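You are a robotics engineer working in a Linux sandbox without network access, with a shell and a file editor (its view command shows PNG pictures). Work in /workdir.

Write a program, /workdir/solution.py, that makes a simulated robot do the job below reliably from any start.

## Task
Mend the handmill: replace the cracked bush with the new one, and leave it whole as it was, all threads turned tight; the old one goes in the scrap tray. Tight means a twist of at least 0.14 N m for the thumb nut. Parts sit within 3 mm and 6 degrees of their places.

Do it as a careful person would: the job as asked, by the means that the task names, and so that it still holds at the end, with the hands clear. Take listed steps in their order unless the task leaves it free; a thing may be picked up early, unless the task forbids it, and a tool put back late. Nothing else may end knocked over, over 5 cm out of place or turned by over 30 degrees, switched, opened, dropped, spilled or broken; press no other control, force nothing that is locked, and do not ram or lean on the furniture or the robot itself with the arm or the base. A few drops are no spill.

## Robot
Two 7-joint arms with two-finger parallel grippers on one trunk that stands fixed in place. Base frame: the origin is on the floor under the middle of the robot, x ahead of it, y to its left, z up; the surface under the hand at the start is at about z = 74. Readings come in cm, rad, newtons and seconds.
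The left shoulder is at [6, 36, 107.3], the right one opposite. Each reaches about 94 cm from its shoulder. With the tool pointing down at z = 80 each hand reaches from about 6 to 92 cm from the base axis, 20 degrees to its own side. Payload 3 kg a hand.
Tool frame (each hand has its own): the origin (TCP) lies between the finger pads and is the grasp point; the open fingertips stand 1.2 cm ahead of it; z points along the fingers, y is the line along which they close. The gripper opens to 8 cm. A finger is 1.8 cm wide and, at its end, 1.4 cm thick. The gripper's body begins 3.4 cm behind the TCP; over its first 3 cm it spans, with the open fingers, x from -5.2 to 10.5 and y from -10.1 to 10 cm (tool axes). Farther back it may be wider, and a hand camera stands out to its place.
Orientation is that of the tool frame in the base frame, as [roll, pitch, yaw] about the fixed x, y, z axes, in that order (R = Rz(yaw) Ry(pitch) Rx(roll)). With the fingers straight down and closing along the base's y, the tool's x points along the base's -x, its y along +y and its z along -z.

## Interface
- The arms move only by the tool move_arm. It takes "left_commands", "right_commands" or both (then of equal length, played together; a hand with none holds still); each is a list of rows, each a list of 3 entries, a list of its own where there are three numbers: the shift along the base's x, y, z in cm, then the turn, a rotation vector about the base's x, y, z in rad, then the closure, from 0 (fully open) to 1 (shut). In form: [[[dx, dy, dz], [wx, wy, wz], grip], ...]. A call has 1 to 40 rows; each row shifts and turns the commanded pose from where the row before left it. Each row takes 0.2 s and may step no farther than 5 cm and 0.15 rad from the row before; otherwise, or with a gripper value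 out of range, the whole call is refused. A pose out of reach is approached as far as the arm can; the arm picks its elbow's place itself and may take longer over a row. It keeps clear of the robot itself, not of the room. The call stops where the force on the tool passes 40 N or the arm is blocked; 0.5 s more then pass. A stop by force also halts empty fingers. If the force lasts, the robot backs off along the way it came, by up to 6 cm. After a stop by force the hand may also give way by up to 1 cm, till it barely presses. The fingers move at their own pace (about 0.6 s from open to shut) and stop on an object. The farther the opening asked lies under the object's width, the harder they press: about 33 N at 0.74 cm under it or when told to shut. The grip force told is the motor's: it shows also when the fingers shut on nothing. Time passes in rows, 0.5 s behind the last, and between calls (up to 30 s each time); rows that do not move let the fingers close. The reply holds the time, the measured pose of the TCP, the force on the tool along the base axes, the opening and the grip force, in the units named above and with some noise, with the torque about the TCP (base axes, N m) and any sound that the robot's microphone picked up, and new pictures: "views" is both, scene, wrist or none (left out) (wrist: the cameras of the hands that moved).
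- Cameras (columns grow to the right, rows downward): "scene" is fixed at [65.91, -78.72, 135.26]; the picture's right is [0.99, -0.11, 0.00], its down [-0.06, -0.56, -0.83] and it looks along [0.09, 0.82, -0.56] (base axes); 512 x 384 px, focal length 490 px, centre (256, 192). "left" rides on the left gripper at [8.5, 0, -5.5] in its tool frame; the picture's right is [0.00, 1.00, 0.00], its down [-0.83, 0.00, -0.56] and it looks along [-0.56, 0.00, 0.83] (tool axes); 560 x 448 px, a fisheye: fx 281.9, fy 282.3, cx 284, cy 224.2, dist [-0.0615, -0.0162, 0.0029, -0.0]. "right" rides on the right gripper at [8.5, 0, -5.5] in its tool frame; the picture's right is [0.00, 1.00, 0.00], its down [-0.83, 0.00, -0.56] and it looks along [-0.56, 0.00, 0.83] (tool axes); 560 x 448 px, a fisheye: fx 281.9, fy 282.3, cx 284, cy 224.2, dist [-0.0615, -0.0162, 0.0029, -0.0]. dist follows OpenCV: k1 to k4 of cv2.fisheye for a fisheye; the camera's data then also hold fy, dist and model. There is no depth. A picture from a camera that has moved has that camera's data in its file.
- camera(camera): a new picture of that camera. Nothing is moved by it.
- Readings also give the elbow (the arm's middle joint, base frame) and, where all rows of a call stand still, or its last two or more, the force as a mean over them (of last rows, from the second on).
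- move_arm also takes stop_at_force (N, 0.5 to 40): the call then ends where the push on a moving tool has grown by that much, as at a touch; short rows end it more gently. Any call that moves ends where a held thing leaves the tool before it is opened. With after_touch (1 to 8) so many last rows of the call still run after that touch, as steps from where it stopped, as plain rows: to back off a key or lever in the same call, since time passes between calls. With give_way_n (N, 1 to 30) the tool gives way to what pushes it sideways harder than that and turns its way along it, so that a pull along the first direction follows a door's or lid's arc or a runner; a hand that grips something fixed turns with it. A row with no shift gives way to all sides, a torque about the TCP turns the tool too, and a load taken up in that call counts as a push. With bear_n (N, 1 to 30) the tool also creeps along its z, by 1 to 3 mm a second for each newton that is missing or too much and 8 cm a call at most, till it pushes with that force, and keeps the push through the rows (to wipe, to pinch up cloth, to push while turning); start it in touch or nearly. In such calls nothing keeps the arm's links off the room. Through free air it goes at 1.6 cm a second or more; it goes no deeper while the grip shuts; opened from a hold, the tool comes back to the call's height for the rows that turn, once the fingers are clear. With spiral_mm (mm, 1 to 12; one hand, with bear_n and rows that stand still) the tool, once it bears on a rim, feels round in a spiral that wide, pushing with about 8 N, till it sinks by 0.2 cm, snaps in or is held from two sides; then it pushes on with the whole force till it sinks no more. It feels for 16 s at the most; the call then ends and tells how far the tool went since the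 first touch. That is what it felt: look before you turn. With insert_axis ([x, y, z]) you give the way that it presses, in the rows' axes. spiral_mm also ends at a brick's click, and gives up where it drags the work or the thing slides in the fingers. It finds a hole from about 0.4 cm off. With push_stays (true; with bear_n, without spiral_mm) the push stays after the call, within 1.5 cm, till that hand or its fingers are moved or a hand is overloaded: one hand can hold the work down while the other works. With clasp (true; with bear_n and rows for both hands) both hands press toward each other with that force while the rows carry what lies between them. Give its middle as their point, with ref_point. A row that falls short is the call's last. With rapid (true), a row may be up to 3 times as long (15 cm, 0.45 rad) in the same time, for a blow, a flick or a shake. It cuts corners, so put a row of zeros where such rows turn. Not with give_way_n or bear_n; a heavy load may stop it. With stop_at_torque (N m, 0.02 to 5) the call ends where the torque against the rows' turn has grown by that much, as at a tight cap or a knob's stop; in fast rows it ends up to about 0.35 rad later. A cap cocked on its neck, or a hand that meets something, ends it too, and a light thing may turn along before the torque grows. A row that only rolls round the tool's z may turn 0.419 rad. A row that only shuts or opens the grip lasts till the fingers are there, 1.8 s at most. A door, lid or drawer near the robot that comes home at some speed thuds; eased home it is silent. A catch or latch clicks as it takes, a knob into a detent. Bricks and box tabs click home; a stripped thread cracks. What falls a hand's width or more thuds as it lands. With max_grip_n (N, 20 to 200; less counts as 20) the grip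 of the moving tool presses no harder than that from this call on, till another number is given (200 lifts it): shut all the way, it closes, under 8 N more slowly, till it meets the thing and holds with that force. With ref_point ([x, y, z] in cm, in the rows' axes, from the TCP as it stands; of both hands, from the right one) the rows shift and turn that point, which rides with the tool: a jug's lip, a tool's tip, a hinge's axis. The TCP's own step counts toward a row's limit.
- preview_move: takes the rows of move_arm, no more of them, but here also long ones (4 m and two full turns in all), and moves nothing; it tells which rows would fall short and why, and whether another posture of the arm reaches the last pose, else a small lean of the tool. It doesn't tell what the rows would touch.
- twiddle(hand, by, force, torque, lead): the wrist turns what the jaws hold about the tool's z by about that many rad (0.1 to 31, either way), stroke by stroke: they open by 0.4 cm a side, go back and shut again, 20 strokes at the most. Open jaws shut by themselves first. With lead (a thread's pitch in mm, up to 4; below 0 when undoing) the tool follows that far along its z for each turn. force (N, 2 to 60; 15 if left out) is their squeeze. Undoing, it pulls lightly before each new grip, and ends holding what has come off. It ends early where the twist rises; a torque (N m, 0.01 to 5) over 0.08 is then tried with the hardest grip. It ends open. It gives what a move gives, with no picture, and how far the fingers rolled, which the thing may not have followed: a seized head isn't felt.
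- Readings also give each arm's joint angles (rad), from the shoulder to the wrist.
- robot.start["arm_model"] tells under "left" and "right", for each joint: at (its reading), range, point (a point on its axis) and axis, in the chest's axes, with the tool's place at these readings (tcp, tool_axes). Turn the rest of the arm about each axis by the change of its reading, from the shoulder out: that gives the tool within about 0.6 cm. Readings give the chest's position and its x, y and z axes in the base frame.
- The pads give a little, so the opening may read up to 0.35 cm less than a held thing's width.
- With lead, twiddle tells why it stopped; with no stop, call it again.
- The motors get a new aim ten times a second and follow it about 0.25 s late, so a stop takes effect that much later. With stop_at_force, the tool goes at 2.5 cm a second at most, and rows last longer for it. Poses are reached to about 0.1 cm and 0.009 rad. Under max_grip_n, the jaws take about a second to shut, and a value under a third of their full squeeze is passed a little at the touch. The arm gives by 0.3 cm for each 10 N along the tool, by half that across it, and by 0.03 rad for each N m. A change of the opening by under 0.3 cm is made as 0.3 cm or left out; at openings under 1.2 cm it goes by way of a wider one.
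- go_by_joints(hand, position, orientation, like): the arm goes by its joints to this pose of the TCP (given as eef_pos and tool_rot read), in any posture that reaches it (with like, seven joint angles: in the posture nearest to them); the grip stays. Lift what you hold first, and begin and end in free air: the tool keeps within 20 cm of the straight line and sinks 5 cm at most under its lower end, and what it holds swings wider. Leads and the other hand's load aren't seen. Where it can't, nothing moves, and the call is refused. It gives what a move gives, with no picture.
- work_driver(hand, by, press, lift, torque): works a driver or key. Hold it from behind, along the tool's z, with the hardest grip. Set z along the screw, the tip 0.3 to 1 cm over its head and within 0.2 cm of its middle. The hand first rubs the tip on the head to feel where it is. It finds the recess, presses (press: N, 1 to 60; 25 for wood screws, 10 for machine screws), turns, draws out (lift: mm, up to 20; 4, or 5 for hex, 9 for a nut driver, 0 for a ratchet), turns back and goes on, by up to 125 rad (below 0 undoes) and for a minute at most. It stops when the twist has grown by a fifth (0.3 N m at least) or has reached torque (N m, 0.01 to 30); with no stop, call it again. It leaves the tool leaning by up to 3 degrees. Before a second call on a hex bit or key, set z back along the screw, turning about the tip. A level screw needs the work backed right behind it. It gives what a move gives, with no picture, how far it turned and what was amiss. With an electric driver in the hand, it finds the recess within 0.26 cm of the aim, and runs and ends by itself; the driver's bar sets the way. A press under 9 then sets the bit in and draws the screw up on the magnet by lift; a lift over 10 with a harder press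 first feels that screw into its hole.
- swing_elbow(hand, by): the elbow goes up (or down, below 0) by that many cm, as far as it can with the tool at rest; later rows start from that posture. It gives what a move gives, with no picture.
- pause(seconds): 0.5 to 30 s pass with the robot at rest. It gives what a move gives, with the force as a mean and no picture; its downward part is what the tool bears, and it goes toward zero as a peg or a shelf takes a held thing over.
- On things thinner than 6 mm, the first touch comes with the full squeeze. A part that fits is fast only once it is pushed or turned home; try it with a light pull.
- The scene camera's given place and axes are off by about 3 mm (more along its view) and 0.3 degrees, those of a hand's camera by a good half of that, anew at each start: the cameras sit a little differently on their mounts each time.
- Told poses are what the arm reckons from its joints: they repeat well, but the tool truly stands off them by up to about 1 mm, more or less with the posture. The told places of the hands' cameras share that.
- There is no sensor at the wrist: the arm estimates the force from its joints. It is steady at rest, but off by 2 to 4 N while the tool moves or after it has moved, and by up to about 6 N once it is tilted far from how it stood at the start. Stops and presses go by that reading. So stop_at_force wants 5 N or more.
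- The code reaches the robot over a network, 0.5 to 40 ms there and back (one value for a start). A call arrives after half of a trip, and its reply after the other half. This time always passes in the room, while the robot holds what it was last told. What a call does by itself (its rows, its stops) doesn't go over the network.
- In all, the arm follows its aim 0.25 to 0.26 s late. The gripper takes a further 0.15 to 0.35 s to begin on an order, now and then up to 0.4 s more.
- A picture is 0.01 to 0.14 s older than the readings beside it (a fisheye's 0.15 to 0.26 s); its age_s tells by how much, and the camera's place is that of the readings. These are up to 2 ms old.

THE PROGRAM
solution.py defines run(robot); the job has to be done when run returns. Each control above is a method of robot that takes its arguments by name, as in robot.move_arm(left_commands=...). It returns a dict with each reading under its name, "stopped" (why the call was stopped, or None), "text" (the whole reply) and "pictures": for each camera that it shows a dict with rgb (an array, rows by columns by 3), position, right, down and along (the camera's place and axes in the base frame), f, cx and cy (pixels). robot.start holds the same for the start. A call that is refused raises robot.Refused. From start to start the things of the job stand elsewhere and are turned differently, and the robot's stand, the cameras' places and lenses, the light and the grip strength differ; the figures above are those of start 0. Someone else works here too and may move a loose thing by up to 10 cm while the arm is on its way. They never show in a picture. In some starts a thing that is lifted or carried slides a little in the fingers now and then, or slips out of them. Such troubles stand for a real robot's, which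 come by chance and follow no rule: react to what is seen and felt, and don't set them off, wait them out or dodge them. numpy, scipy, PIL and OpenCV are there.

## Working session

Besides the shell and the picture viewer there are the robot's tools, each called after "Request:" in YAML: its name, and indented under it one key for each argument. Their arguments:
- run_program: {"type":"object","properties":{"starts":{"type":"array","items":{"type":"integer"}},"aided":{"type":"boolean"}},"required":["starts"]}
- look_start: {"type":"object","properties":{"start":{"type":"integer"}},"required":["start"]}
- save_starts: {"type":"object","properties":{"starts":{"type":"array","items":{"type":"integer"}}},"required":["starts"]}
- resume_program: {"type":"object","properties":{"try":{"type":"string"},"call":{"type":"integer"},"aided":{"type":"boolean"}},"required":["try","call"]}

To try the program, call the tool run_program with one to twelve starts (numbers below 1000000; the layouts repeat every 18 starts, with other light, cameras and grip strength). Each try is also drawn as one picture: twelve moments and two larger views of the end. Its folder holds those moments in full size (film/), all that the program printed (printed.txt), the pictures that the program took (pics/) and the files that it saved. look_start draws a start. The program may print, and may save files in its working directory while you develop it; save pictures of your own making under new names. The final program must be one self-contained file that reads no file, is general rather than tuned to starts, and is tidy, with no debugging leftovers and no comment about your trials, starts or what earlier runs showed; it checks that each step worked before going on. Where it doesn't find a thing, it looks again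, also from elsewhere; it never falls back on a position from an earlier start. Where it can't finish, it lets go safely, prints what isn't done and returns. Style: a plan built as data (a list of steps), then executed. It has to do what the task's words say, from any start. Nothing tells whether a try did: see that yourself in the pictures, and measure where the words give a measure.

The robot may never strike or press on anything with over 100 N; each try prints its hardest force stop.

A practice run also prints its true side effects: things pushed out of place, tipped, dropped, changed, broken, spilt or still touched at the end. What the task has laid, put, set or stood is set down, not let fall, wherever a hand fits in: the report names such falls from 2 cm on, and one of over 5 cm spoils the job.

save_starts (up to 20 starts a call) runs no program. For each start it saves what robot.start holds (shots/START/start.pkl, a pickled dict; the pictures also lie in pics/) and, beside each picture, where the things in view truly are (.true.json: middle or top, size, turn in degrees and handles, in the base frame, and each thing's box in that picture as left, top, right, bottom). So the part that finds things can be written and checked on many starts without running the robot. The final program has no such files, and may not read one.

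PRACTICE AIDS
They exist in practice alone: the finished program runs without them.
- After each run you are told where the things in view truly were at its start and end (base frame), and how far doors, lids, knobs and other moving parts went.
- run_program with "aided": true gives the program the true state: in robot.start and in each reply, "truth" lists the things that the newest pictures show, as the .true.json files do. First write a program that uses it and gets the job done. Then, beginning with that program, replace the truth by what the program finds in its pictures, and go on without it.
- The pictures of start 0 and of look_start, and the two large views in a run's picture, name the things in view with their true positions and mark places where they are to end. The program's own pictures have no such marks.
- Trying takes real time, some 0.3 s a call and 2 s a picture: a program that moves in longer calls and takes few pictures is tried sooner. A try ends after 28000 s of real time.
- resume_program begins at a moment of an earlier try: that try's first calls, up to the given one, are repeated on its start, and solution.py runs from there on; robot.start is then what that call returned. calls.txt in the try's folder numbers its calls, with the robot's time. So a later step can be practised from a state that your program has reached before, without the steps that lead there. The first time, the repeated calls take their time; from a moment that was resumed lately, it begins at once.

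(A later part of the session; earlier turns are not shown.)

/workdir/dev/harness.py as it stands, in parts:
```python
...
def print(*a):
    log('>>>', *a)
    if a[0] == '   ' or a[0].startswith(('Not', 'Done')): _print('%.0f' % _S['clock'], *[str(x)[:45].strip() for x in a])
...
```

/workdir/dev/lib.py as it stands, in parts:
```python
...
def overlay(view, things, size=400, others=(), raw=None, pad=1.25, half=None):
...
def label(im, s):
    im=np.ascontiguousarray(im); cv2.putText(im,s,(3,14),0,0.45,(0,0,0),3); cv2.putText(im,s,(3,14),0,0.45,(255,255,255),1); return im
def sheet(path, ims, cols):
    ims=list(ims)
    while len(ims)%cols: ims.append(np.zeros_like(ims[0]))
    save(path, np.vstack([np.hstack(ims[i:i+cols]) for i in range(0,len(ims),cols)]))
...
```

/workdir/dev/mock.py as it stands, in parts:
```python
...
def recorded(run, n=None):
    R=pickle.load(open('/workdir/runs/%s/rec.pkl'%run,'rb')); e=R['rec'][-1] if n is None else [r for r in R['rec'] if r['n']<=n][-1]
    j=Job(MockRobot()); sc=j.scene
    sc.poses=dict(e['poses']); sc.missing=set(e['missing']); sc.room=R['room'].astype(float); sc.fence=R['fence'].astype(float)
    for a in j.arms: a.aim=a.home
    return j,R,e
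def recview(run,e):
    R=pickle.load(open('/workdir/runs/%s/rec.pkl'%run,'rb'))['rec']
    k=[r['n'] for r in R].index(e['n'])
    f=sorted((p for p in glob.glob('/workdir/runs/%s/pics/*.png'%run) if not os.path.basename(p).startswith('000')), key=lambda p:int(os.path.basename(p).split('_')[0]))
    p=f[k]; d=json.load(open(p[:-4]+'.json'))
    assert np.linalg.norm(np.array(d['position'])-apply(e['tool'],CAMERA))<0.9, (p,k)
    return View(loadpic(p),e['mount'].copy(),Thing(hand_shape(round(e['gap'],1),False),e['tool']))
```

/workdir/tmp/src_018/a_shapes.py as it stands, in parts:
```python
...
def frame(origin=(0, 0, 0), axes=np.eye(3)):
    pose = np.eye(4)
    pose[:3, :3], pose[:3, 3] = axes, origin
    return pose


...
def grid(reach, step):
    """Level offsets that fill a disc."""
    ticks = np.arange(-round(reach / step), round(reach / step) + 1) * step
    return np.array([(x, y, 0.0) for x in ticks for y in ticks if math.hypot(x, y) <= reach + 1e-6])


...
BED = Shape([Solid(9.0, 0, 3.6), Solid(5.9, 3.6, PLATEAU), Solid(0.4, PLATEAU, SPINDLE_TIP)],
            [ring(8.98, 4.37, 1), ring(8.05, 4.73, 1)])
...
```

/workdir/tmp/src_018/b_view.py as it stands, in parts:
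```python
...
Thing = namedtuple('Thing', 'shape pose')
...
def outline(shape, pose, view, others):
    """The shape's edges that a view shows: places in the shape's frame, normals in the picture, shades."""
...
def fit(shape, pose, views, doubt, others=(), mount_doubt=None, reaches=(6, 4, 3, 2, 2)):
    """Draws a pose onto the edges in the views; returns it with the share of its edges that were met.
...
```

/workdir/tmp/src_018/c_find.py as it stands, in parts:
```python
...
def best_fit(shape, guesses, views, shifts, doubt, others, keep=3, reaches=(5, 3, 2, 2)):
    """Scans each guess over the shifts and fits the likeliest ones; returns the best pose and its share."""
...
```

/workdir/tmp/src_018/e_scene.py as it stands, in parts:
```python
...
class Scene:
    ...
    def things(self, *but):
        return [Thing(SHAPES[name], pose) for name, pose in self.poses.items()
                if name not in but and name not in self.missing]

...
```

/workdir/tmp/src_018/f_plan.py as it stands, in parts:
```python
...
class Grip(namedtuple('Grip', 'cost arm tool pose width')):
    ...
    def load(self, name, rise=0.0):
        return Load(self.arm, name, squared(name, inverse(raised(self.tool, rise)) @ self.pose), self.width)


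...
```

Request:
run_program:
  starts: [116,118,200,201,202,203,204,205,206,207,208,209]

```text
start 116: the program ran to its end; ended at 527 s after 201 calls; force stops 0; side effects: none; picture: runs/018_start116/film.png
truly, at the start (base frame, cm): bed stone middle [67.0, -11.8, 79.6], turned -90.0 degrees; new bush middle [80.4, -18.6, 75.8], turned -111.0 degrees; runner stone middle [67.0, -11.8, 84.5], turned 60.0 degrees; thumb nut middle [67.0, -11.8, 84.9], turned -90.0 degrees; cracked bush middle [67.0, -11.8, 80.8], turned -90.0 degrees; scrap tray top [72.2, 6.5, 74.4], turned -114.0 degrees; scrap tray middle [72.2, 6.5, 75.1], turned -114.0 degrees
truly, at the end (base frame, cm): bed stone middle [67.0, -11.8, 79.6], turned -90.0 degrees; new bush middle [67.0, -11.9, 80.8], turned -104.0 degrees; runner stone middle [66.9, -11.9, 84.5], turned 60.0 degrees; thumb nut middle [67.0, -11.8, 84.9], turned -40.0 degrees; cracked bush middle [72.0, 6.3, 76.2], turned -81.0 degrees; scrap tray top [72.2, 6.5, 74.4], turned -114.0 degrees
527 Done: the handmill is mended.

start 118: the program ran to its end; ended at 764 s after 272 calls; force stops 0; side effects: none; picture: runs/018_start118/film.png
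truly, at the start (base frame, cm): bed stone middle [67.8, -0.4, 79.6], turned -119.0 degrees; new bush middle [87.4, 7.0, 75.8], turned 152.0 degrees; runner stone middle [67.8, -0.4, 84.5], turned 31.0 degrees; thumb nut middle [67.8, -0.4, 84.9], turned -119.0 degrees; cracked bush middle [67.8, -0.4, 80.8], turned -119.0 degrees; scrap tray top [71.8, 20.4, 74.4], turned -74.0 degrees; scrap tray middle [71.8, 20.4, 75.1], turned -74.0 degrees
truly, at the end (base frame, cm): bed stone middle [67.7, -0.4, 79.6], turned -119.0 degrees; new bush middle [67.7, -0.3, 80.8], turned -100.0 degrees; runner stone middle [67.7, -0.4, 84.5], turned 31.0 degrees; thumb nut middle [67.7, -0.4, 84.9], turned -18.0 degrees; cracked bush middle [71.8, 20.5, 76.2], turned -81.0 degrees; scrap tray top [71.8, 20.4, 74.4], turned -74.0 degrees
285  the thumb nut slipped out of the fingers
764 Done: the handmill is mended.

start 200: the program ran to its end; ended at 535 s after 211 calls; force stops 0; side effects: none; picture: runs/018_start200/film.png
truly, at the start (base frame, cm): bed stone middle [70.1, -18.6, 79.6], turned -118.0 degrees; new bush middle [88.5, -11.3, 75.8], turned -85.0 degrees; runner stone middle [70.1, -18.6, 84.5], turned 32.0 degrees; thumb nut middle [70.1, -18.6, 84.9], turned -118.0 degrees; cracked bush middle [70.1, -18.6, 80.8], turned -118.0 degrees; scrap tray top [67.6, 9.2, 74.4], turned -83.0 degrees; scrap tray middle [67.6, 9.2, 75.1], turned -83.0 degrees
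truly, at the end (base frame, cm): bed stone middle [70.1, -18.6, 79.6], turned -119.0 degrees; new bush middle [70.1, -18.6, 80.8], turned 110.0 degrees; runner stone middle [70.2, -18.5, 84.5], turned 31.0 degrees; thumb nut middle [70.1, -18.6, 84.9], turned -60.0 degrees; cracked bush middle [67.6, 9.1, 76.2], turned -97.0 degrees; scrap tray top [67.6, 9.2, 74.4], turned -83.0 degrees
535 Done: the handmill is mended.

start 201: the program ran to its end; ended at 711 s after 254 calls; force stops 0; side effects: none; picture: runs/018_start201/film.png
truly, at the start (base frame, cm): bed stone middle [80.0, -6.7, 79.6], turned -37.0 degrees; new bush middle [79.9, -29.2, 75.8], turned 115.0 degrees; runner stone middle [80.0, -6.7, 84.5], turned 113.0 degrees; thumb nut middle [80.0, -6.7, 84.9], turned -37.0 degrees; cracked bush middle [80.0, -6.7, 80.8], turned -37.0 degrees; scrap tray top [86.1, 17.4, 74.4], turned -70.0 degrees
truly, at the end (base frame, cm): bed stone middle [80.0, -6.7, 79.6], turned -37.0 degrees; new bush middle [80.0, -6.7, 80.8], turned 134.0 degrees; runner stone middle [80.0, -6.7, 84.5], turned 113.0 degrees; thumb nut middle [80.0, -6.7, 84.9], turned -118.0 degrees; cracked bush middle [86.4, 17.2, 76.2], turned -21.0 degrees; scrap tray top [86.1, 17.4, 74.4], turned -70.0 degrees
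711 Done: the handmill is mended.

start 202: the program ran to its end; ended at 565 s after 205 calls; force stops 0; side effects: none; picture: runs/018_start202/film.png
truly, at the start (base frame, cm): bed stone middle [75.2, -1.4, 79.6], turned -123.0 degrees; new bush middle [74.5, -21.4, 75.8], turned -21.0 degrees; runner stone middle [75.2, -1.4, 84.5], turned 27.0 degrees; thumb nut middle [75.2, -1.4, 84.9], turned -123.0 degrees; cracked bush middle [75.2, -1.4, 80.8], turned -123.0 degrees; scrap tray top [72.9, 22.9, 74.4], turned -124.0 degrees; scrap tray middle [72.9, 22.9, 75.1], turned -124.0 degrees
truly, at the end (base frame, cm): bed stone middle [75.2, -1.5, 79.6], turned -123.0 degrees; new bush middle [75.1, -1.4, 80.8], turned -9.0 degrees; runner stone middle [75.2, -1.5, 84.5], turned 27.0 degrees; thumb nut middle [75.2, -1.5, 84.9], turned -21.0 degrees; cracked bush middle [72.9, 22.9, 76.2], turned -105.0 degrees; scrap tray top [72.9, 22.9, 74.4], turned -124.0 degrees
565 Done: the handmill is mended.

start 203: the program ran to its end; ended at 573 s after 223 calls; force stops 0; side effects: none; picture: runs/018_start203/film.png
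truly, at the start (base frame, cm): bed stone middle [64.3, 5.2, 79.6], turned -96.0 degrees; new bush middle [80.7, 4.9, 75.8], turned 137.0 degrees; runner stone middle [64.3, 5.2, 84.5], turned 54.0 degrees; thumb nut middle [64.3, 5.2, 84.9], turned -96.0 degrees; cracked bush middle [64.3, 5.2, 80.8], turned -96.0 degrees; scrap tray top [78.0, 24.3, 74.4], turned -78.0 degrees; scrap tray middle [78.0, 24.3, 75.1], turned -78.0 degrees
truly, at the end (base frame, cm): bed stone middle [64.4, 5.1, 79.6], turned -96.0 degrees; new bush middle [64.4, 5.2, 80.8], turned -74.0 degrees; runner stone middle [64.4, 5.2, 84.5], turned 54.0 degrees; thumb nut middle [64.4, 5.1, 84.9], turned 121.0 degrees; cracked bush middle [77.7, 24.3, 76.2], turned -75.0 degrees; scrap tray top [78.0, 24.3, 74.4], turned -78.0 degrees
279  the new bush is not where it was
573 Done: the handmill is mended.

start 204: the program ran to its end; ended at 551 s after 204 calls; force stops 0; side effects: none; picture: runs/018_start204/film.png
truly, at the start (base frame, cm): bed stone middle [71.3, -0.1, 79.6], turned -107.0 degrees; new bush middle [74.1, -19.0, 75.8], turned -119.0 degrees; runner stone middle [71.3, -0.1, 84.5], turned 43.0 degrees; thumb nut middle [71.3, -0.1, 84.9], turned -107.0 degrees; cracked bush middle [71.3, -0.1, 80.8], turned -107.0 degrees; scrap tray top [68.9, 23.5, 74.4], turned -61.0 degrees; scrap tray middle [68.9, 23.5, 75.1], turned -61.0 degrees
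truly, at the end (base frame, cm): bed stone middle [71.3, -0.2, 79.6], turned -107.0 degrees; new bush middle [71.3, -0.2, 80.8], turned -106.0 degrees; runner stone middle [71.3, -0.2, 84.5], turned 43.0 degrees; thumb nut middle [71.3, -0.2, 84.9], turned -48.0 degrees; cracked bush middle [68.6, 23.3, 76.2], turned -77.0 degrees; scrap tray top [68.9, 23.5, 74.4], turned -61.0 degrees
552 Done: the handmill is mended.

start 205: the program ran to its end; ended at 558 s after 204 calls; force stops 0; side effects: none; picture: runs/018_start205/film.png
truly, at the start (base frame, cm): bed stone middle [76.7, -5.9, 79.6], turned -126.0 degrees; new bush middle [78.1, -22.3, 75.8], turned 40.0 degrees; runner stone middle [76.7, -5.9, 84.5], turned 24.0 degrees; thumb nut middle [76.7, -5.9, 84.9], turned -126.0 degrees; cracked bush middle [76.7, -5.9, 80.8], turned -126.0 degrees; scrap tray top [90.3, 16.0, 74.4], turned -58.0 degrees
truly, at the end (base frame, cm): bed stone middle [76.6, -5.8, 79.6], turned -126.0 degrees; new bush middle [76.5, -5.8, 80.8], turned 46.0 degrees; runner stone middle [76.7, -5.8, 84.5], turned 25.0 degrees; thumb nut middle [76.6, -5.8, 84.9], turned -26.0 degrees; cracked bush middle [89.6, 17.7, 76.2], turned -107.0 degrees; scrap tray top [90.3, 16.0, 74.4], turned -58.0 degrees
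558 Done: the handmill is mended.

start 206: the program ran to its end; ended at 549 s after 217 calls; force stops 0; side effects: none; picture: runs/018_start206/film.png
truly, at the start (base frame, cm): bed stone middle [67.0, -11.8, 79.6], turned -90.0 degrees; new bush middle [80.4, -18.6, 75.8], turned -111.0 degrees; runner stone middle [67.0, -11.8, 84.5], turned 60.0 degrees; thumb nut middle [67.0, -11.8, 84.9], turned -90.0 degrees; cracked bush middle [67.0, -11.8, 80.8], turned -90.0 degrees; scrap tray top [72.2, 6.5, 74.4], turned -114.0 degrees; scrap tray middle [72.2, 6.5, 75.1], turned -114.0 degrees
truly, at the end (base frame, cm): bed stone middle [67.1, -11.9, 79.6], turned -91.0 degrees; new bush middle [67.1, -12.0, 80.8], turned -105.0 degrees; runner stone middle [67.0, -11.9, 84.5], turned 59.0 degrees; thumb nut middle [67.1, -11.9, 84.9], turned -39.0 degrees; cracked bush middle [72.0, 6.3, 76.2], turned -78.0 degrees; scrap tray top [72.2, 6.5, 74.4], turned -114.0 degrees
549 Done: the handmill is mended.

start 207: the program ran to its end; ended at 881 s after 272 calls; force stops 0; side effects: none; picture: runs/018_start207/film.png
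truly, at the start (base frame, cm): bed stone middle [75.6, -11.3, 79.6], turned -111.0 degrees; new bush middle [82.9, -28.3, 75.8], turned -155.0 degrees; runner stone middle [75.6, -11.3, 84.5], turned 39.0 degrees; thumb nut middle [75.6, -11.3, 84.9], turned -111.0 degrees; cracked bush middle [75.6, -11.3, 80.8], turned -111.0 degrees; scrap tray top [80.4, 16.6, 74.4], turned -85.0 degrees; scrap tray middle [80.4, 16.6, 75.1], turned -85.0 degrees
truly, at the end (base frame, cm): bed stone middle [75.6, -11.3, 79.6], turned -111.0 degrees; new bush middle [82.9, -28.3, 75.8], turned -155.0 degrees; runner stone middle [58.0, 8.9, 79.4], turned 130.0 degrees; thumb nut middle [62.2, -29.1, 75.0], turned 24.0 degrees; cracked bush middle [75.6, -11.3, 80.8], turned -111.0 degrees; scrap tray top [80.4, 16.6, 74.4], turned -85.0 degrees
184  the thumb nut slipped out of the fingers
331  the bed is not where it was
395  the bed is not where it was
477  the bed is not where it was
559  the bed is not where it was
634  the bed is not where it was
714  the bed is not where it was
792  the bed is not where it was
874  the bed is not where it was
881 Not done: put the cracked bush in the scrap tray; put t

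start 208: the program ran to its end; ended at 572 s after 206 calls; force stops 0; side effects: none; picture: runs/018_start208/film.png
truly, at the start (base frame, cm): bed stone middle [67.8, -0.4, 79.6], turned -119.0 degrees; new bush middle [87.4, 7.0, 75.8], turned 152.0 degrees; runner stone middle [67.8, -0.4, 84.5], turned 31.0 degrees; thumb nut middle [67.8, -0.4, 84.9], turned -119.0 degrees; cracked bush middle [67.8, -0.4, 80.8], turned -119.0 degrees; scrap tray top [71.8, 20.4, 74.4], turned -74.0 degrees; scrap tray middle [71.8, 20.4, 75.1], turned -74.0 degrees
truly, at the end (base frame, cm): bed stone middle [67.7, -0.4, 79.6], turned -119.0 degrees; new bush middle [67.7, -0.5, 80.8], turned -95.0 degrees; runner stone middle [67.8, -0.4, 84.5], turned 31.0 degrees; thumb nut middle [67.7, -0.4, 84.9], turned -14.0 degrees; cracked bush middle [71.7, 20.4, 76.2], turned -102.0 degrees; scrap tray top [71.8, 20.4, 74.4], turned -74.0 degrees
572 Done: the handmill is mended.

start 209: the program ran to its end; ended at 689 s after 273 calls; force stops 0; side effects: none; picture: runs/018_start209/film.png
truly, at the start (base frame, cm): bed stone middle [74.6, -5.8, 79.6], turned -79.0 degrees; new bush middle [60.1, -25.6, 75.8], turned 116.0 degrees; runner stone middle [74.6, -5.8, 84.5], turned 71.0 degrees; thumb nut middle [74.6, -5.8, 84.9], turned -79.0 degrees; cracked bush middle [74.6, -5.8, 80.8], turned -79.0 degrees; scrap tray top [79.2, 15.3, 74.4], turned -115.0 degrees; scrap tray middle [79.2, 15.3, 75.1], turned -115.0 degrees
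truly, at the end (base frame, cm): bed stone middle [74.5, -5.8, 79.6], turned -79.0 degrees; new bush middle [74.5, -5.8, 80.8], turned 125.0 degrees; runner stone middle [74.6, -5.8, 84.5], turned 71.0 degrees; thumb nut middle [74.5, -5.8, 84.9], turned 22.0 degrees; cracked bush middle [79.4, 15.3, 76.2], turned -65.0 degrees; scrap tray top [79.2, 15.3, 74.4], turned -115.0 degrees
360  the thumb nut slipped out of the fingers
689 Done: the handmill is mended.
```

```bash
cd /workdir && grep -v "     mv" runs/018_start207/log.txt | sed -n 1,200p | cut -c1-230 | awk '$1>290 && $1<480'
```

```text
 295.3 #94 measure_load runner q0.74 inhand [-0.17 -4.18  8.13]  
 303.5 #100 measure runner q0.82  
 303.5 #100 >>> put the cracked bush in the scrap tray
 303.5 #100 route right to [ 40. -44. 108.] yaw 0 slant 0 top 108.0 q [ 1.01  0.67 -0.28] 
 313.5 #102 choose ('left', '[ 75.61 -11.23  82.2 ] yaw -30 slant 16 camdown cost 31') (5.5s)
 313.5 #102 route left to [ 73.9  -10.07  94.23] yaw -34 slant 15 camdown top 108.0 q [-0.02 -0.65 -0.19] 
 319.3 #104 route left to [ 73.55 -11.08  94.23] yaw 176 slant 15 top 94.2 q [0.49 0.91 0.17] 
 326.0 #106 route left to [75.9  -7.24 93.43] yaw -94 slant 30 camdown top 94.2 q [0.36 1.01 0.5 ] 
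 331.2 #108 measure_bed left [0. 0. 0. 0. 0. 0.] 0 views  
 331.2 #108 >>>     the bed is not where it was
 331.2 #108 route left to [ 40.  44. 108.] yaw 0 slant 0 top 108.0 q [0.17 1.04 0.55] 
 336.3 #109 route right to [ 75.61 -11.23  97.  ] yaw 20 slant 0 top 108.0 q [ 0.48 -0.79 -0.63] 
 342.5 #112 route right to [ 75.61 -11.23  97.  ] yaw -70 slant 0 top 97.0 q [ 0.69  0.77 -0.51] 
 347.2 #114 find_bed  
 347.2 #114 route right to [ 75.6  -11.26  98.5 ] yaw 20 slant 0 top 98.5 q [ 0.83  0.83 -0.74] 
 352.7 #116 route right to [ 75.6  -11.26  98.5 ] yaw 140 slant 0 top 98.5 q [ 0.7   0.76 -0.53] 
 358.2 #118 route right to [74.56 -8.34 98.09] yaw -70 slant 15 camdown top 98.5 q [ 0.46  0.69 -0.17] 
 366.4 #120 measure_bed right [ 0.04  0.    0.15 -0.03  0.03  0.03] 3 views  
 366.4 #120 route right to [ 40. -44. 108.] yaw 0 slant 0 top 108.0 q [ 1.01  0.91 -0.89] 
 376.9 #122 choose ('left', '[ 75.6  -11.28  82.2 ] yaw -30 slant 16 camdown cost 31') (6.3s)
 376.9 #122 route left to [ 73.89 -10.12  94.23] yaw -34 slant 15 camdown top 108.0 q [-0.44 -0.65  0.2 ] 
 382.7 #124 route left to [ 73.54 -11.13  94.23] yaw 176 slant 15 top 94.2 q [0.3  0.97 0.5 ] 
 389.5 #126 route left to [75.9  -7.29 93.43] yaw -94 slant 30 camdown top 94.2 q [0.24 1.11 0.8 ] 
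 394.8 #128 measure_bed left [0. 0. 0. 0. 0. 0.] 0 views  
 394.8 #128 >>>     the bed is not where it was
 394.8 #128 route left to [ 40.  44. 108.] yaw 0 slant 0 top 108.0 q [0.02 1.17 0.87] 
 399.9 #129 route right to [ 75.6  -11.28  97.  ] yaw 20 slant 0 top 108.0 q [ 0.85 -1.06 -0.88] 
 404.8 #131 route right to [ 40. -44. 108.] yaw 0 slant 0 top 108.0 q [ 2.86 -0.97 -2.13] 
 408.8 #132 route right to [ 75.6  -11.28  97.  ] yaw -70 slant 0 top 108.0 q [ 0.83 -1.04 -0.87] 
 413.9 #134 find_bed  
 413.9 #134 route right to [ 40. -44. 108.] yaw 0 slant 0 top 108.0 q [ 2.85 -0.96 -2.14] 
 418.7 #135 route right to [ 75.58 -11.29  98.5 ] yaw 20 slant 0 top 108.0 q [ 1.   -1.23 -0.94] 
 423.6 #137 route right to [ 40. -44. 108.] yaw 0 slant 0 top 108.0 q [ 2.79 -1.08 -1.93] 
 427.7 #138 route right to [ 75.58 -11.29  98.5 ] yaw 140 slant 0 top 108.0 q [ 0.99 -1.21 -0.94] 
 433.8 #140 route right to [ 40. -44. 108.] yaw 0 slant 0 top 108.0 q [ 2.76 -1.25 -1.7 ] 
 439.0 #141 route right to [74.54 -8.37 98.09] yaw -70 slant 15 camdown top 108.0 q [ 0.98 -1.2  -0.93] 
 444.5 #143 measure_bed right [ 0.03  0.01  0.13 -0.04  0.03  0.02] 3 views  
 444.5 #143 route right to [ 40. -44. 108.] yaw 0 slant 0 top 108.0 q [ 0.92  0.83 -0.72] 
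 453.8 #145 choose ('left', '[ 75.61 -11.3   82.2 ] yaw -30 slant 16 camdown cost 31') (5.1s)
 453.8 #145 route left to [ 73.89 -10.13  94.23] yaw -34 slant 15 camdown top 108.0 q [-0.95 -0.79  0.63] 
 459.6 #147 route left to [ 40.  44. 108.] yaw 0 slant 0 top 108.0 q [-2.1  -1.07  2.33] 
 464.4 #148 route left to [ 73.54 -11.14  94.23] yaw 176 slant 15 top 108.0 q [-0.92 -0.78  0.6 ] 
 471.8 #150 route left to [75.9  -7.31 93.43] yaw -94 slant 30 camdown top 94.2 q [0.2  1.14 0.9 ] 
 477.1 #152 measure_bed left [0. 0. 0. 0. 0. 0.] 0 views  
 477.1 #152 >>>     the bed is not where it was
 477.1 #152 route left to [ 40.  44. 108.] yaw 0 slant 0 top 108.0 q [-0.01  1.22  0.98] 
```

View /workdir/runs/018_start207/film.png

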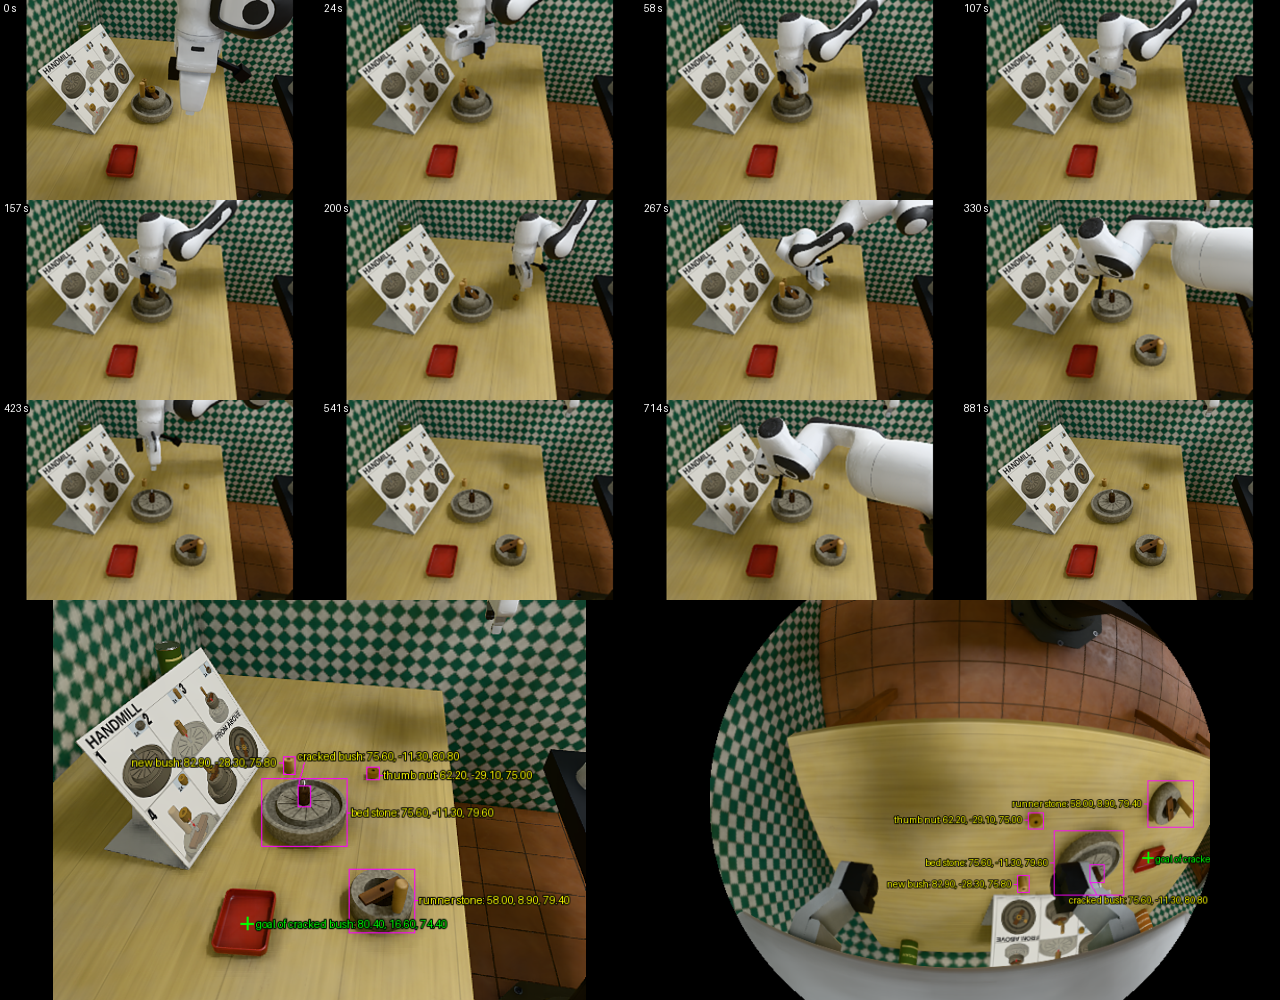

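```bash
cd /workdir && cat dev/mock.py dev/lib.py | head -120; cat tmp/v4.py; ls runs/018_start207/pics | sed -n 1,80p | tr '\n' ' '
```

```text
exec(open('/workdir/dev/lib.py').read())
import time, os
class MockRobot:
    Refused=RuntimeError
    def __init__(s):
        s.start={}
        for h,p in (('left',[66.93,14.31,109.22]),('right',[48.67,-31,106.94])):
            s.start[h+'_eef_pos']=p; s.start[h+'_tool_rot']=[-3.1416,0,-3.1416]; s.start[h+'_finger_gap']=8.0; s.start[h+'_joint angles']=[0]*7
    def preview_move(s,**k): return {'text':'every row is in reach'}
def tl(t): return '%s yaw %.0f slant %.0f%s' % (t[:3, 3], wrap(heading(t[:3, 1]) - 90), angle_between(t[:3, 2], -UP), 'cd' if t[2, 0] < -0.02 else '')
def scene_of(s):
    f='/workdir/tmp/scene%d.pkl'%s
    if not os.path.exists(f):
        L=log11(s); T=L[7]['truth']|L[1]['truth']|L[0]['truth']; vs=[mkview(e) for e in L[:2]]
        sc=Scene()
        sc.poses.update(bed=frame(tpose(T,'bed stone')[:3,3]),tray=tpose(T,'scrap tray')); sc.put('cracked bush',sc.on_axis(PLATEAU)); sc.put('thumb nut',sc.on_axis(NUT_SEAT))
        sc.runner_yaw=T['runner stone']['yaw']
        sc.put('runner',sc.on_axis(PLATEAU,sc.runner_yaw)); sc.put('new bush',tpose(T,'new bush')); sc.chart_table(vs)
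        pickle.dump(sc.__dict__,open(f,'wb'))
    sc=Scene(); sc.__dict__.update(pickle.load(open(f,'rb'))); return sc
def job_of(s):
    j=Job(MockRobot()); j.scene=j.planner.scene=scene_of(s)
    for a in j.arms: a.aim=a.home
    return j
def timed(f,*a):
    t=time.time(); r=f(*a); return r,time.time()-t
def carry(j,name,goal):
    sc,pl=j.scene,j.planner
    for _ in range(4):
        if j.is_at(name,goal): return True
        slant=lean(sc.poses[name]); stages=[goal,'middle','table']
        if goal=='spindle' and slant>35: stages=['table']
        t0=time.time()
        stage,grip=next(((st,g[2]) for st in stages if (g:=next(pl.transfers(name,st),None))),(None,None))
        if grip is None: print('   NO GRIP',name,goal,'%.1fs'%(time.time()-t0)); return False
        t1=time.time()
        a=grip.arm
        if 'spindle' in (stage, sc.place_of(name)): a.calibrated=True
        for o in j.arms:
            if o is not a: o.aim=o.home
        r1=pl.route(a,raised(grip.tool,HOVER)); a.aim=grip.tool
        sc.put(name,grip.pose); src=sc.place_of(name)
        load=grip.load(name); sc.poses.pop(name)
        if src=='spindle': a.aim=raised(a.aim,SPINDLE_TIP+0.5-PARTS[name].seat-PARTS[name].mouth)
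        c,end=pl.setting(load,stage,a.aim[:3,3])
        r2=pl.route(a,raised(end@inverse(load.pose),pl.rise(name,stage) if stage=='spindle' else 4),load)
        a.aim=raised(end@inverse(load.pose),HOVER); ln=lean(end); target=end
        target=settled(name,target)
        sc.put(name,target)
        print('   %s->%s %s %s | end %s lean %.0f %s rows %d %d top %.0f  t %.1f+%.1f'%(name,stage,a.side,tl(grip.tool),end[:2,3],ln,tl(a.aim).split(']')[1],len(r1),len(r2),max(p[2,3] for p in r2),t1-t0,time.time()-t1))
def recorded(run, n=None):
    R=pickle.load(open('/workdir/runs/%s/rec.pkl'%run,'rb')); e=R['rec'][-1] if n is None else [r for r in R['rec'] if r['n']<=n][-1]
    j=Job(MockRobot()); sc=j.scene
    sc.poses=dict(e['poses']); sc.missing=set(e['missing']); sc.room=R['room'].astype(float); sc.fence=R['fence'].astype(float)
    for a in j.arms: a.aim=a.home
    return j,R,e
def recview(run,e):
    R=pickle.load(open('/workdir/runs/%s/rec.pkl'%run,'rb'))['rec']
    k=[r['n'] for r in R].index(e['n'])
    f=sorted((p for p in glob.glob('/workdir/runs/%s/pics/*.png'%run) if not os.path.basename(p).startswith('000')), key=lambda p:int(os.path.basename(p).split('_')[0]))
    p=f[k]; d=json.load(open(p[:-4]+'.json'))
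    assert np.linalg.norm(np.array(d['position'])-apply(e['tool'],CAMERA))<0.9, (p,k)
    return View(loadpic(p),e['mount'].copy(),Thing(hand_shape(round(e['gap'],1),False),e['tool']))
import glob, pickle, sys, json
for f in sorted(glob.glob('/workdir/src/*.py')): exec(compile(open(f).read(), f, 'exec'))
def save(path, im): cv2.imwrite(path, np.ascontiguousarray(np.clip(im,0,255).astype(np.uint8)[:,:,::-1]))
def loadpic(path):
    p = json.load(open(path[:-4] + '.json')); p['rgb'] = cv2.imread(path)[:, :, ::-1].copy(); return p
def overlay(view, things, size=400, others=(), raw=None, pad=1.25, half=None):
    pts = [view.project(apply(t.pose, outline(t.shape, t.pose, view, [o for o in list(things)+list(others) if o is not t])[0])) for t in things]
    allp = np.vstack(pts)
    if not len(allp): allp = view.project(things[0].pose[:3,3][None])
    c = (allp.min(0)+allp.max(0))/2; h = half or max(20,(allp.max(0)-allp.min(0)).max()/2*pad); k = size/(2*h)
    M = np.array([[k,0,size/2-k*c[0]],[0,k,size/2-k*c[1]]])
    im = cv2.warpAffine(view.rgb if raw is None else raw, M, (size,size), flags=cv2.INTER_CUBIC)
    im = (255*(np.clip(im,0,255)/255.)**0.7).astype(np.uint8)
    for p,col in zip(pts,[(0,255,255),(255,0,255),(0,0,255),(0,255,0)]):
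        for u in p: cv2.circle(im, tuple(np.round((M[:,:2]@u+M[:,2])*16).astype(int)), 18, col, -1, cv2.LINE_AA, 4)
    return im
def label(im, s):
    im=np.ascontiguousarray(im); cv2.putText(im,s,(3,14),0,0.45,(0,0,0),3); cv2.putText(im,s,(3,14),0,0.45,(255,255,255),1); return im
def sheet(path, ims, cols):
    ims=list(ims)
    while len(ims)%cols: ims.append(np.zeros_like(ims[0]))
    save(path, np.vstack([np.hstack(ims[i:i+cols]) for i in range(0,len(ims),cols)]))
def log11(s): return pickle.load(open('/workdir/runs/011_start%d/log.pkl'%s,'rb'))
S11=[18,19,20,21,23,24,27,28,32,33,34,35]
np.set_printoptions(precision=2, suppress=True, linewidth=200)
def mkview(e, m=None):
    return View(e['pic'], m, Thing(hand_shape(e['gap'], False), frame(e['pos'], e['rot'])))
def tpose(T, name):
    t=T[name]; c=np.array(t['centre'],float); c[2]=t['foot_top_z'][0]
    return frame(c, turn(UP*t['yaw']))
exec(open('/workdir/dev/mock.py').read())
ims=[]
for a in sys.argv[1:]:
    run,n=a.split(':'); R=pickle.load(open('runs/%s/rec.pkl'%run,'rb'))['rec']
    for e in [e for e in R if e['n']>=int(n)][:3]:
        v=recview(run,e); ims.append(label(cv2.resize(v.rgb.astype(np.uint8),(420,336)),'%s %d %s'%(run,e['n'],e['side'])))
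sheet('tmp/v4.png',ims,3)
000_left.json 000_left.png 000_right.json 000_right.png 000_scene.json 000_scene.png 003_left.json 003_left.png 008_right.json 008_right.png 011_right.json 011_right.png 014_right.json 014_right.png 017_right.json 017_right.png 020_right.json 020_right.png 023_right.json 023_right.png 028_right.json 028_right.png 060_right.json 060_right.png 063_right.json 063_right.png 066_right.json 066_right.png 068_right.json 068_right.png 073_right.json 073_right.png 076_right.json 076_right.png 083_right.json 083_right.png 089_right.json 089_right.png 094_right.json 094_right.png 096_right.json 096_right.png 103_right.json 103_right.png 109_right.json 109_right.png 114_right.json 114_right.png 121_right.json 121_right.png 128_right.json 128_right.png 133_left.json 133_left.png 135_left.json 135_left.png 138_left.json 138_left.png 142_right.json 142_right.png 144_right.json 144_right.png 147_right.json 147_right.png 149_right.json 149_right.png 151_right.json 151_right.png 156_left.json 156_left.png 158_left.json 158_left.png 160_left.json 160_left.png 164_right.json 164_right.png 167_right.json 167_right.png 171_right.json 171_right.png 
```

```bash
cd /workdir && cat > tmp/c1.py <<'E'
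exec(open('/workdir/dev/mock.py').read())
run='018_start207'
R=pickle.load(open('runs/%s/rec.pkl'%run,'rb'))['rec']
es=[e for e in R if 103<=e['n']<=108]
print([(e['n'],e['side']) for e in es])
j,_,_=recorded(run,104); sc=j.scene
views=[recview(run,e) for e in es]
m=views[0].mount
for v in views: v.mount=m
others,doubt=sc.things('bed'),[0.4,0.4,0,0,0,0]
p0=sc.poses['bed']; print(p0[:3,3])
pose,sh=best_fit(BED,[p0],views,grid(2.5,0.2),doubt,others); print(pose[:3,3],sh)
pose2,sh=fit(BED,pose,views,doubt,others,mount_doubt=[0.15]*6); print(pose2[:3,3],sh,m)
for v in views: print(fit(BED,pose2,[v],[1e-3,1e-3,0,0,0,0],others,reaches=(2,))[1], len(outline(BED,pose2,v,others)[0]))
ims=[label(cv2.resize(v.rgb.astype(np.uint8),(500,500)),'') for v in views]+[overlay(v,[Thing(BED,pose2)],500,others) for v in views]
sheet('tmp/c1.png',ims,3)
E
python3 tmp/c1.py; grep -h "measure_bed" runs/01[678]_*/log.txt | awk '{print $4}' | sort | uniq -c
```

```text
[(104, 'left'), (106, 'left'), (108, 'left')]
[ 75.61 -11.23  74.  ]
[ 75.62 -10.72  74.  ] 0.3799130213112092
[ 75.57 -10.61  74.  ] 0.4405037692970091 [-0.03 -0.1  -0.03  0.03 -0.02  0.01]
0.2995651471063199 180
0.27056462592474223 180
0.773520851792924 170
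     29 left
     41 right
```

View /workdir/tmp/c1.png

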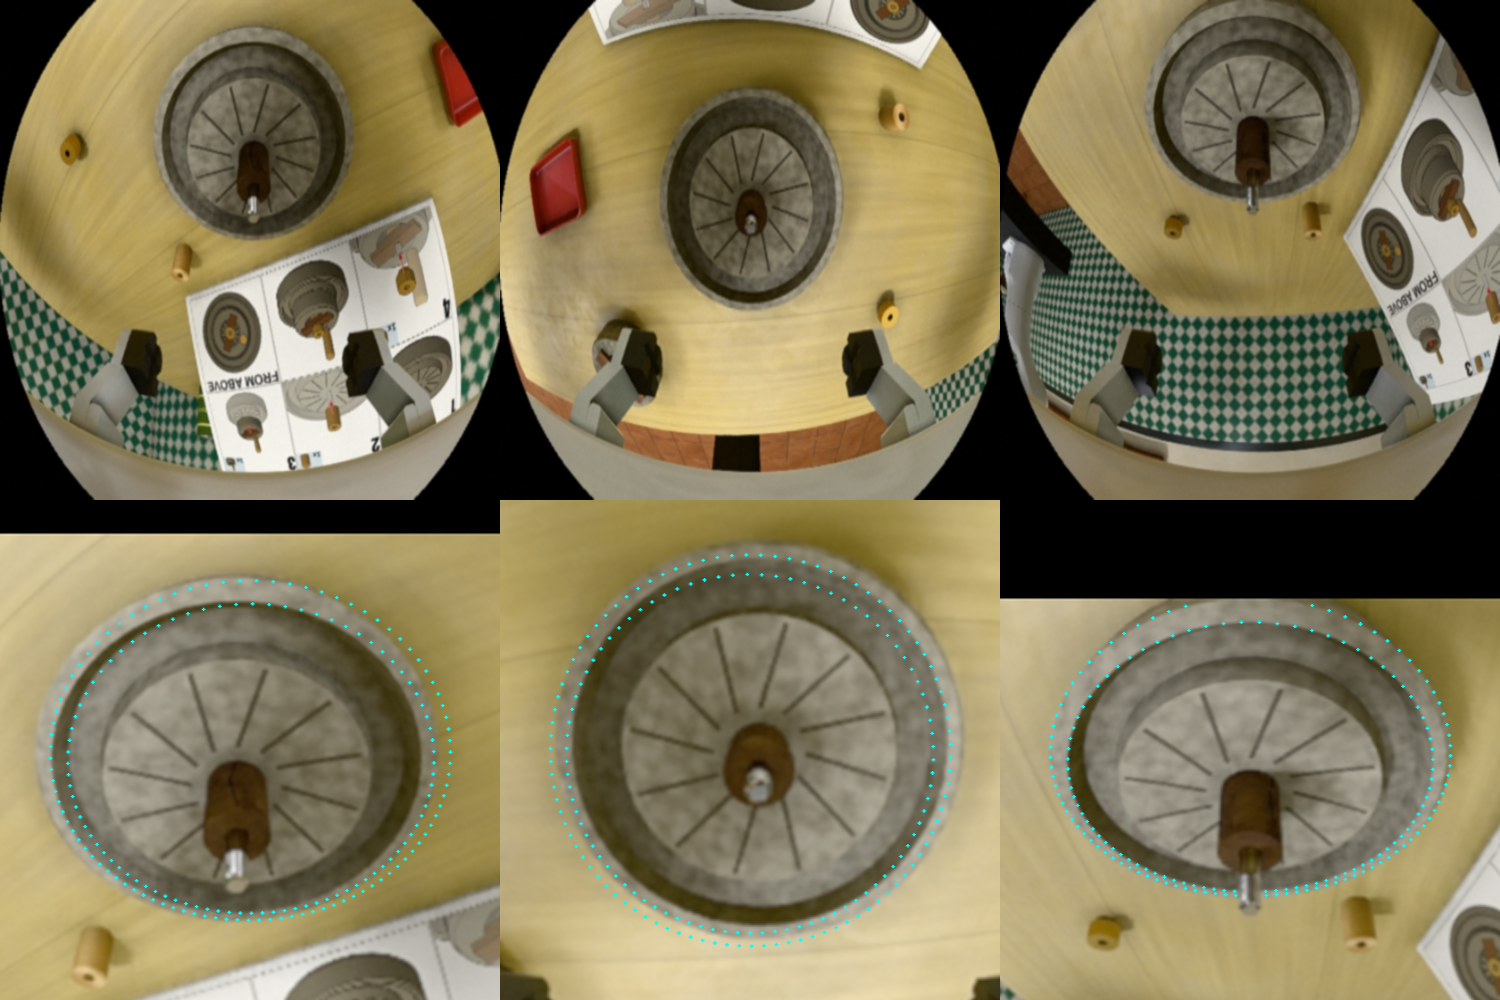

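```bash
cd /workdir && cat > tmp/c2.py <<'E'
exec(open('/workdir/dev/mock.py').read())
run='018_start207'
R=pickle.load(open('runs/%s/rec.pkl'%run,'rb'))['rec']
es=[e for e in R if 103<=e['n']<=108]
j,_,_=recorded(run,104); sc=j.scene
views=[recview(run,e) for e in es]
m=views[0].mount
for v in views: v.mount=m
others,doubt=sc.things('bed'),[0.4,0.4,0,0,0,0]
p0=sc.poses['bed']; print(p0[:3,3])
ps=[]
for v in views:
    p,s=best_fit(BED,[p0],[v],grid(2.5,0.2),doubt,others); print(p[:3,3],s); ps.append(p[:3,3])
for reaches in [(6,4,3,2,2),(10,8,6,4,3,2,2)]:
    m[:]=0
    pose2,sh=fit(BED,frame(np.mean(ps,0)),views,doubt,others,mount_doubt=[0.15]*6,reaches=reaches); print(pose2[:3,3],sh,m)
E
python3 tmp/c2.py; grep -h "measure_bed" runs/01[678]_*/log.txt | grep -v " 0 views" | sed 's/.*\[\(.*\)\] 3 views.*/\1/' | python3 -c "
import sys,numpy as np
a=np.array([[float(x) for x in l.split()] for l in sys.stdin if len(l.split())==6]); np.set_printoptions(precision=2,suppress=True); print(a.shape,a.std(0),np.abs(a).max(0))"
```

```text
[ 75.61 -11.23  74.  ]
[ 75.32 -11.31  74.  ] 0.5540554973556202
[ 76.   -11.34  74.  ] 0.43037662398544635
[ 75.62 -10.72  74.  ] 0.668137749728504
[ 75.69 -11.28  74.  ] 0.814177623564443 [ 0.11  0.15  0.52 -0.1   0.07  0.04]
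[ 75.69 -11.28  74.  ] 0.8141775162461664 [ 0.11  0.15  0.52 -0.1   0.07  0.04]
(62, 6) [0.09 0.09 0.16 0.04 0.04 0.02] [0.23 0.26 0.47 0.13 0.13 0.06]
```

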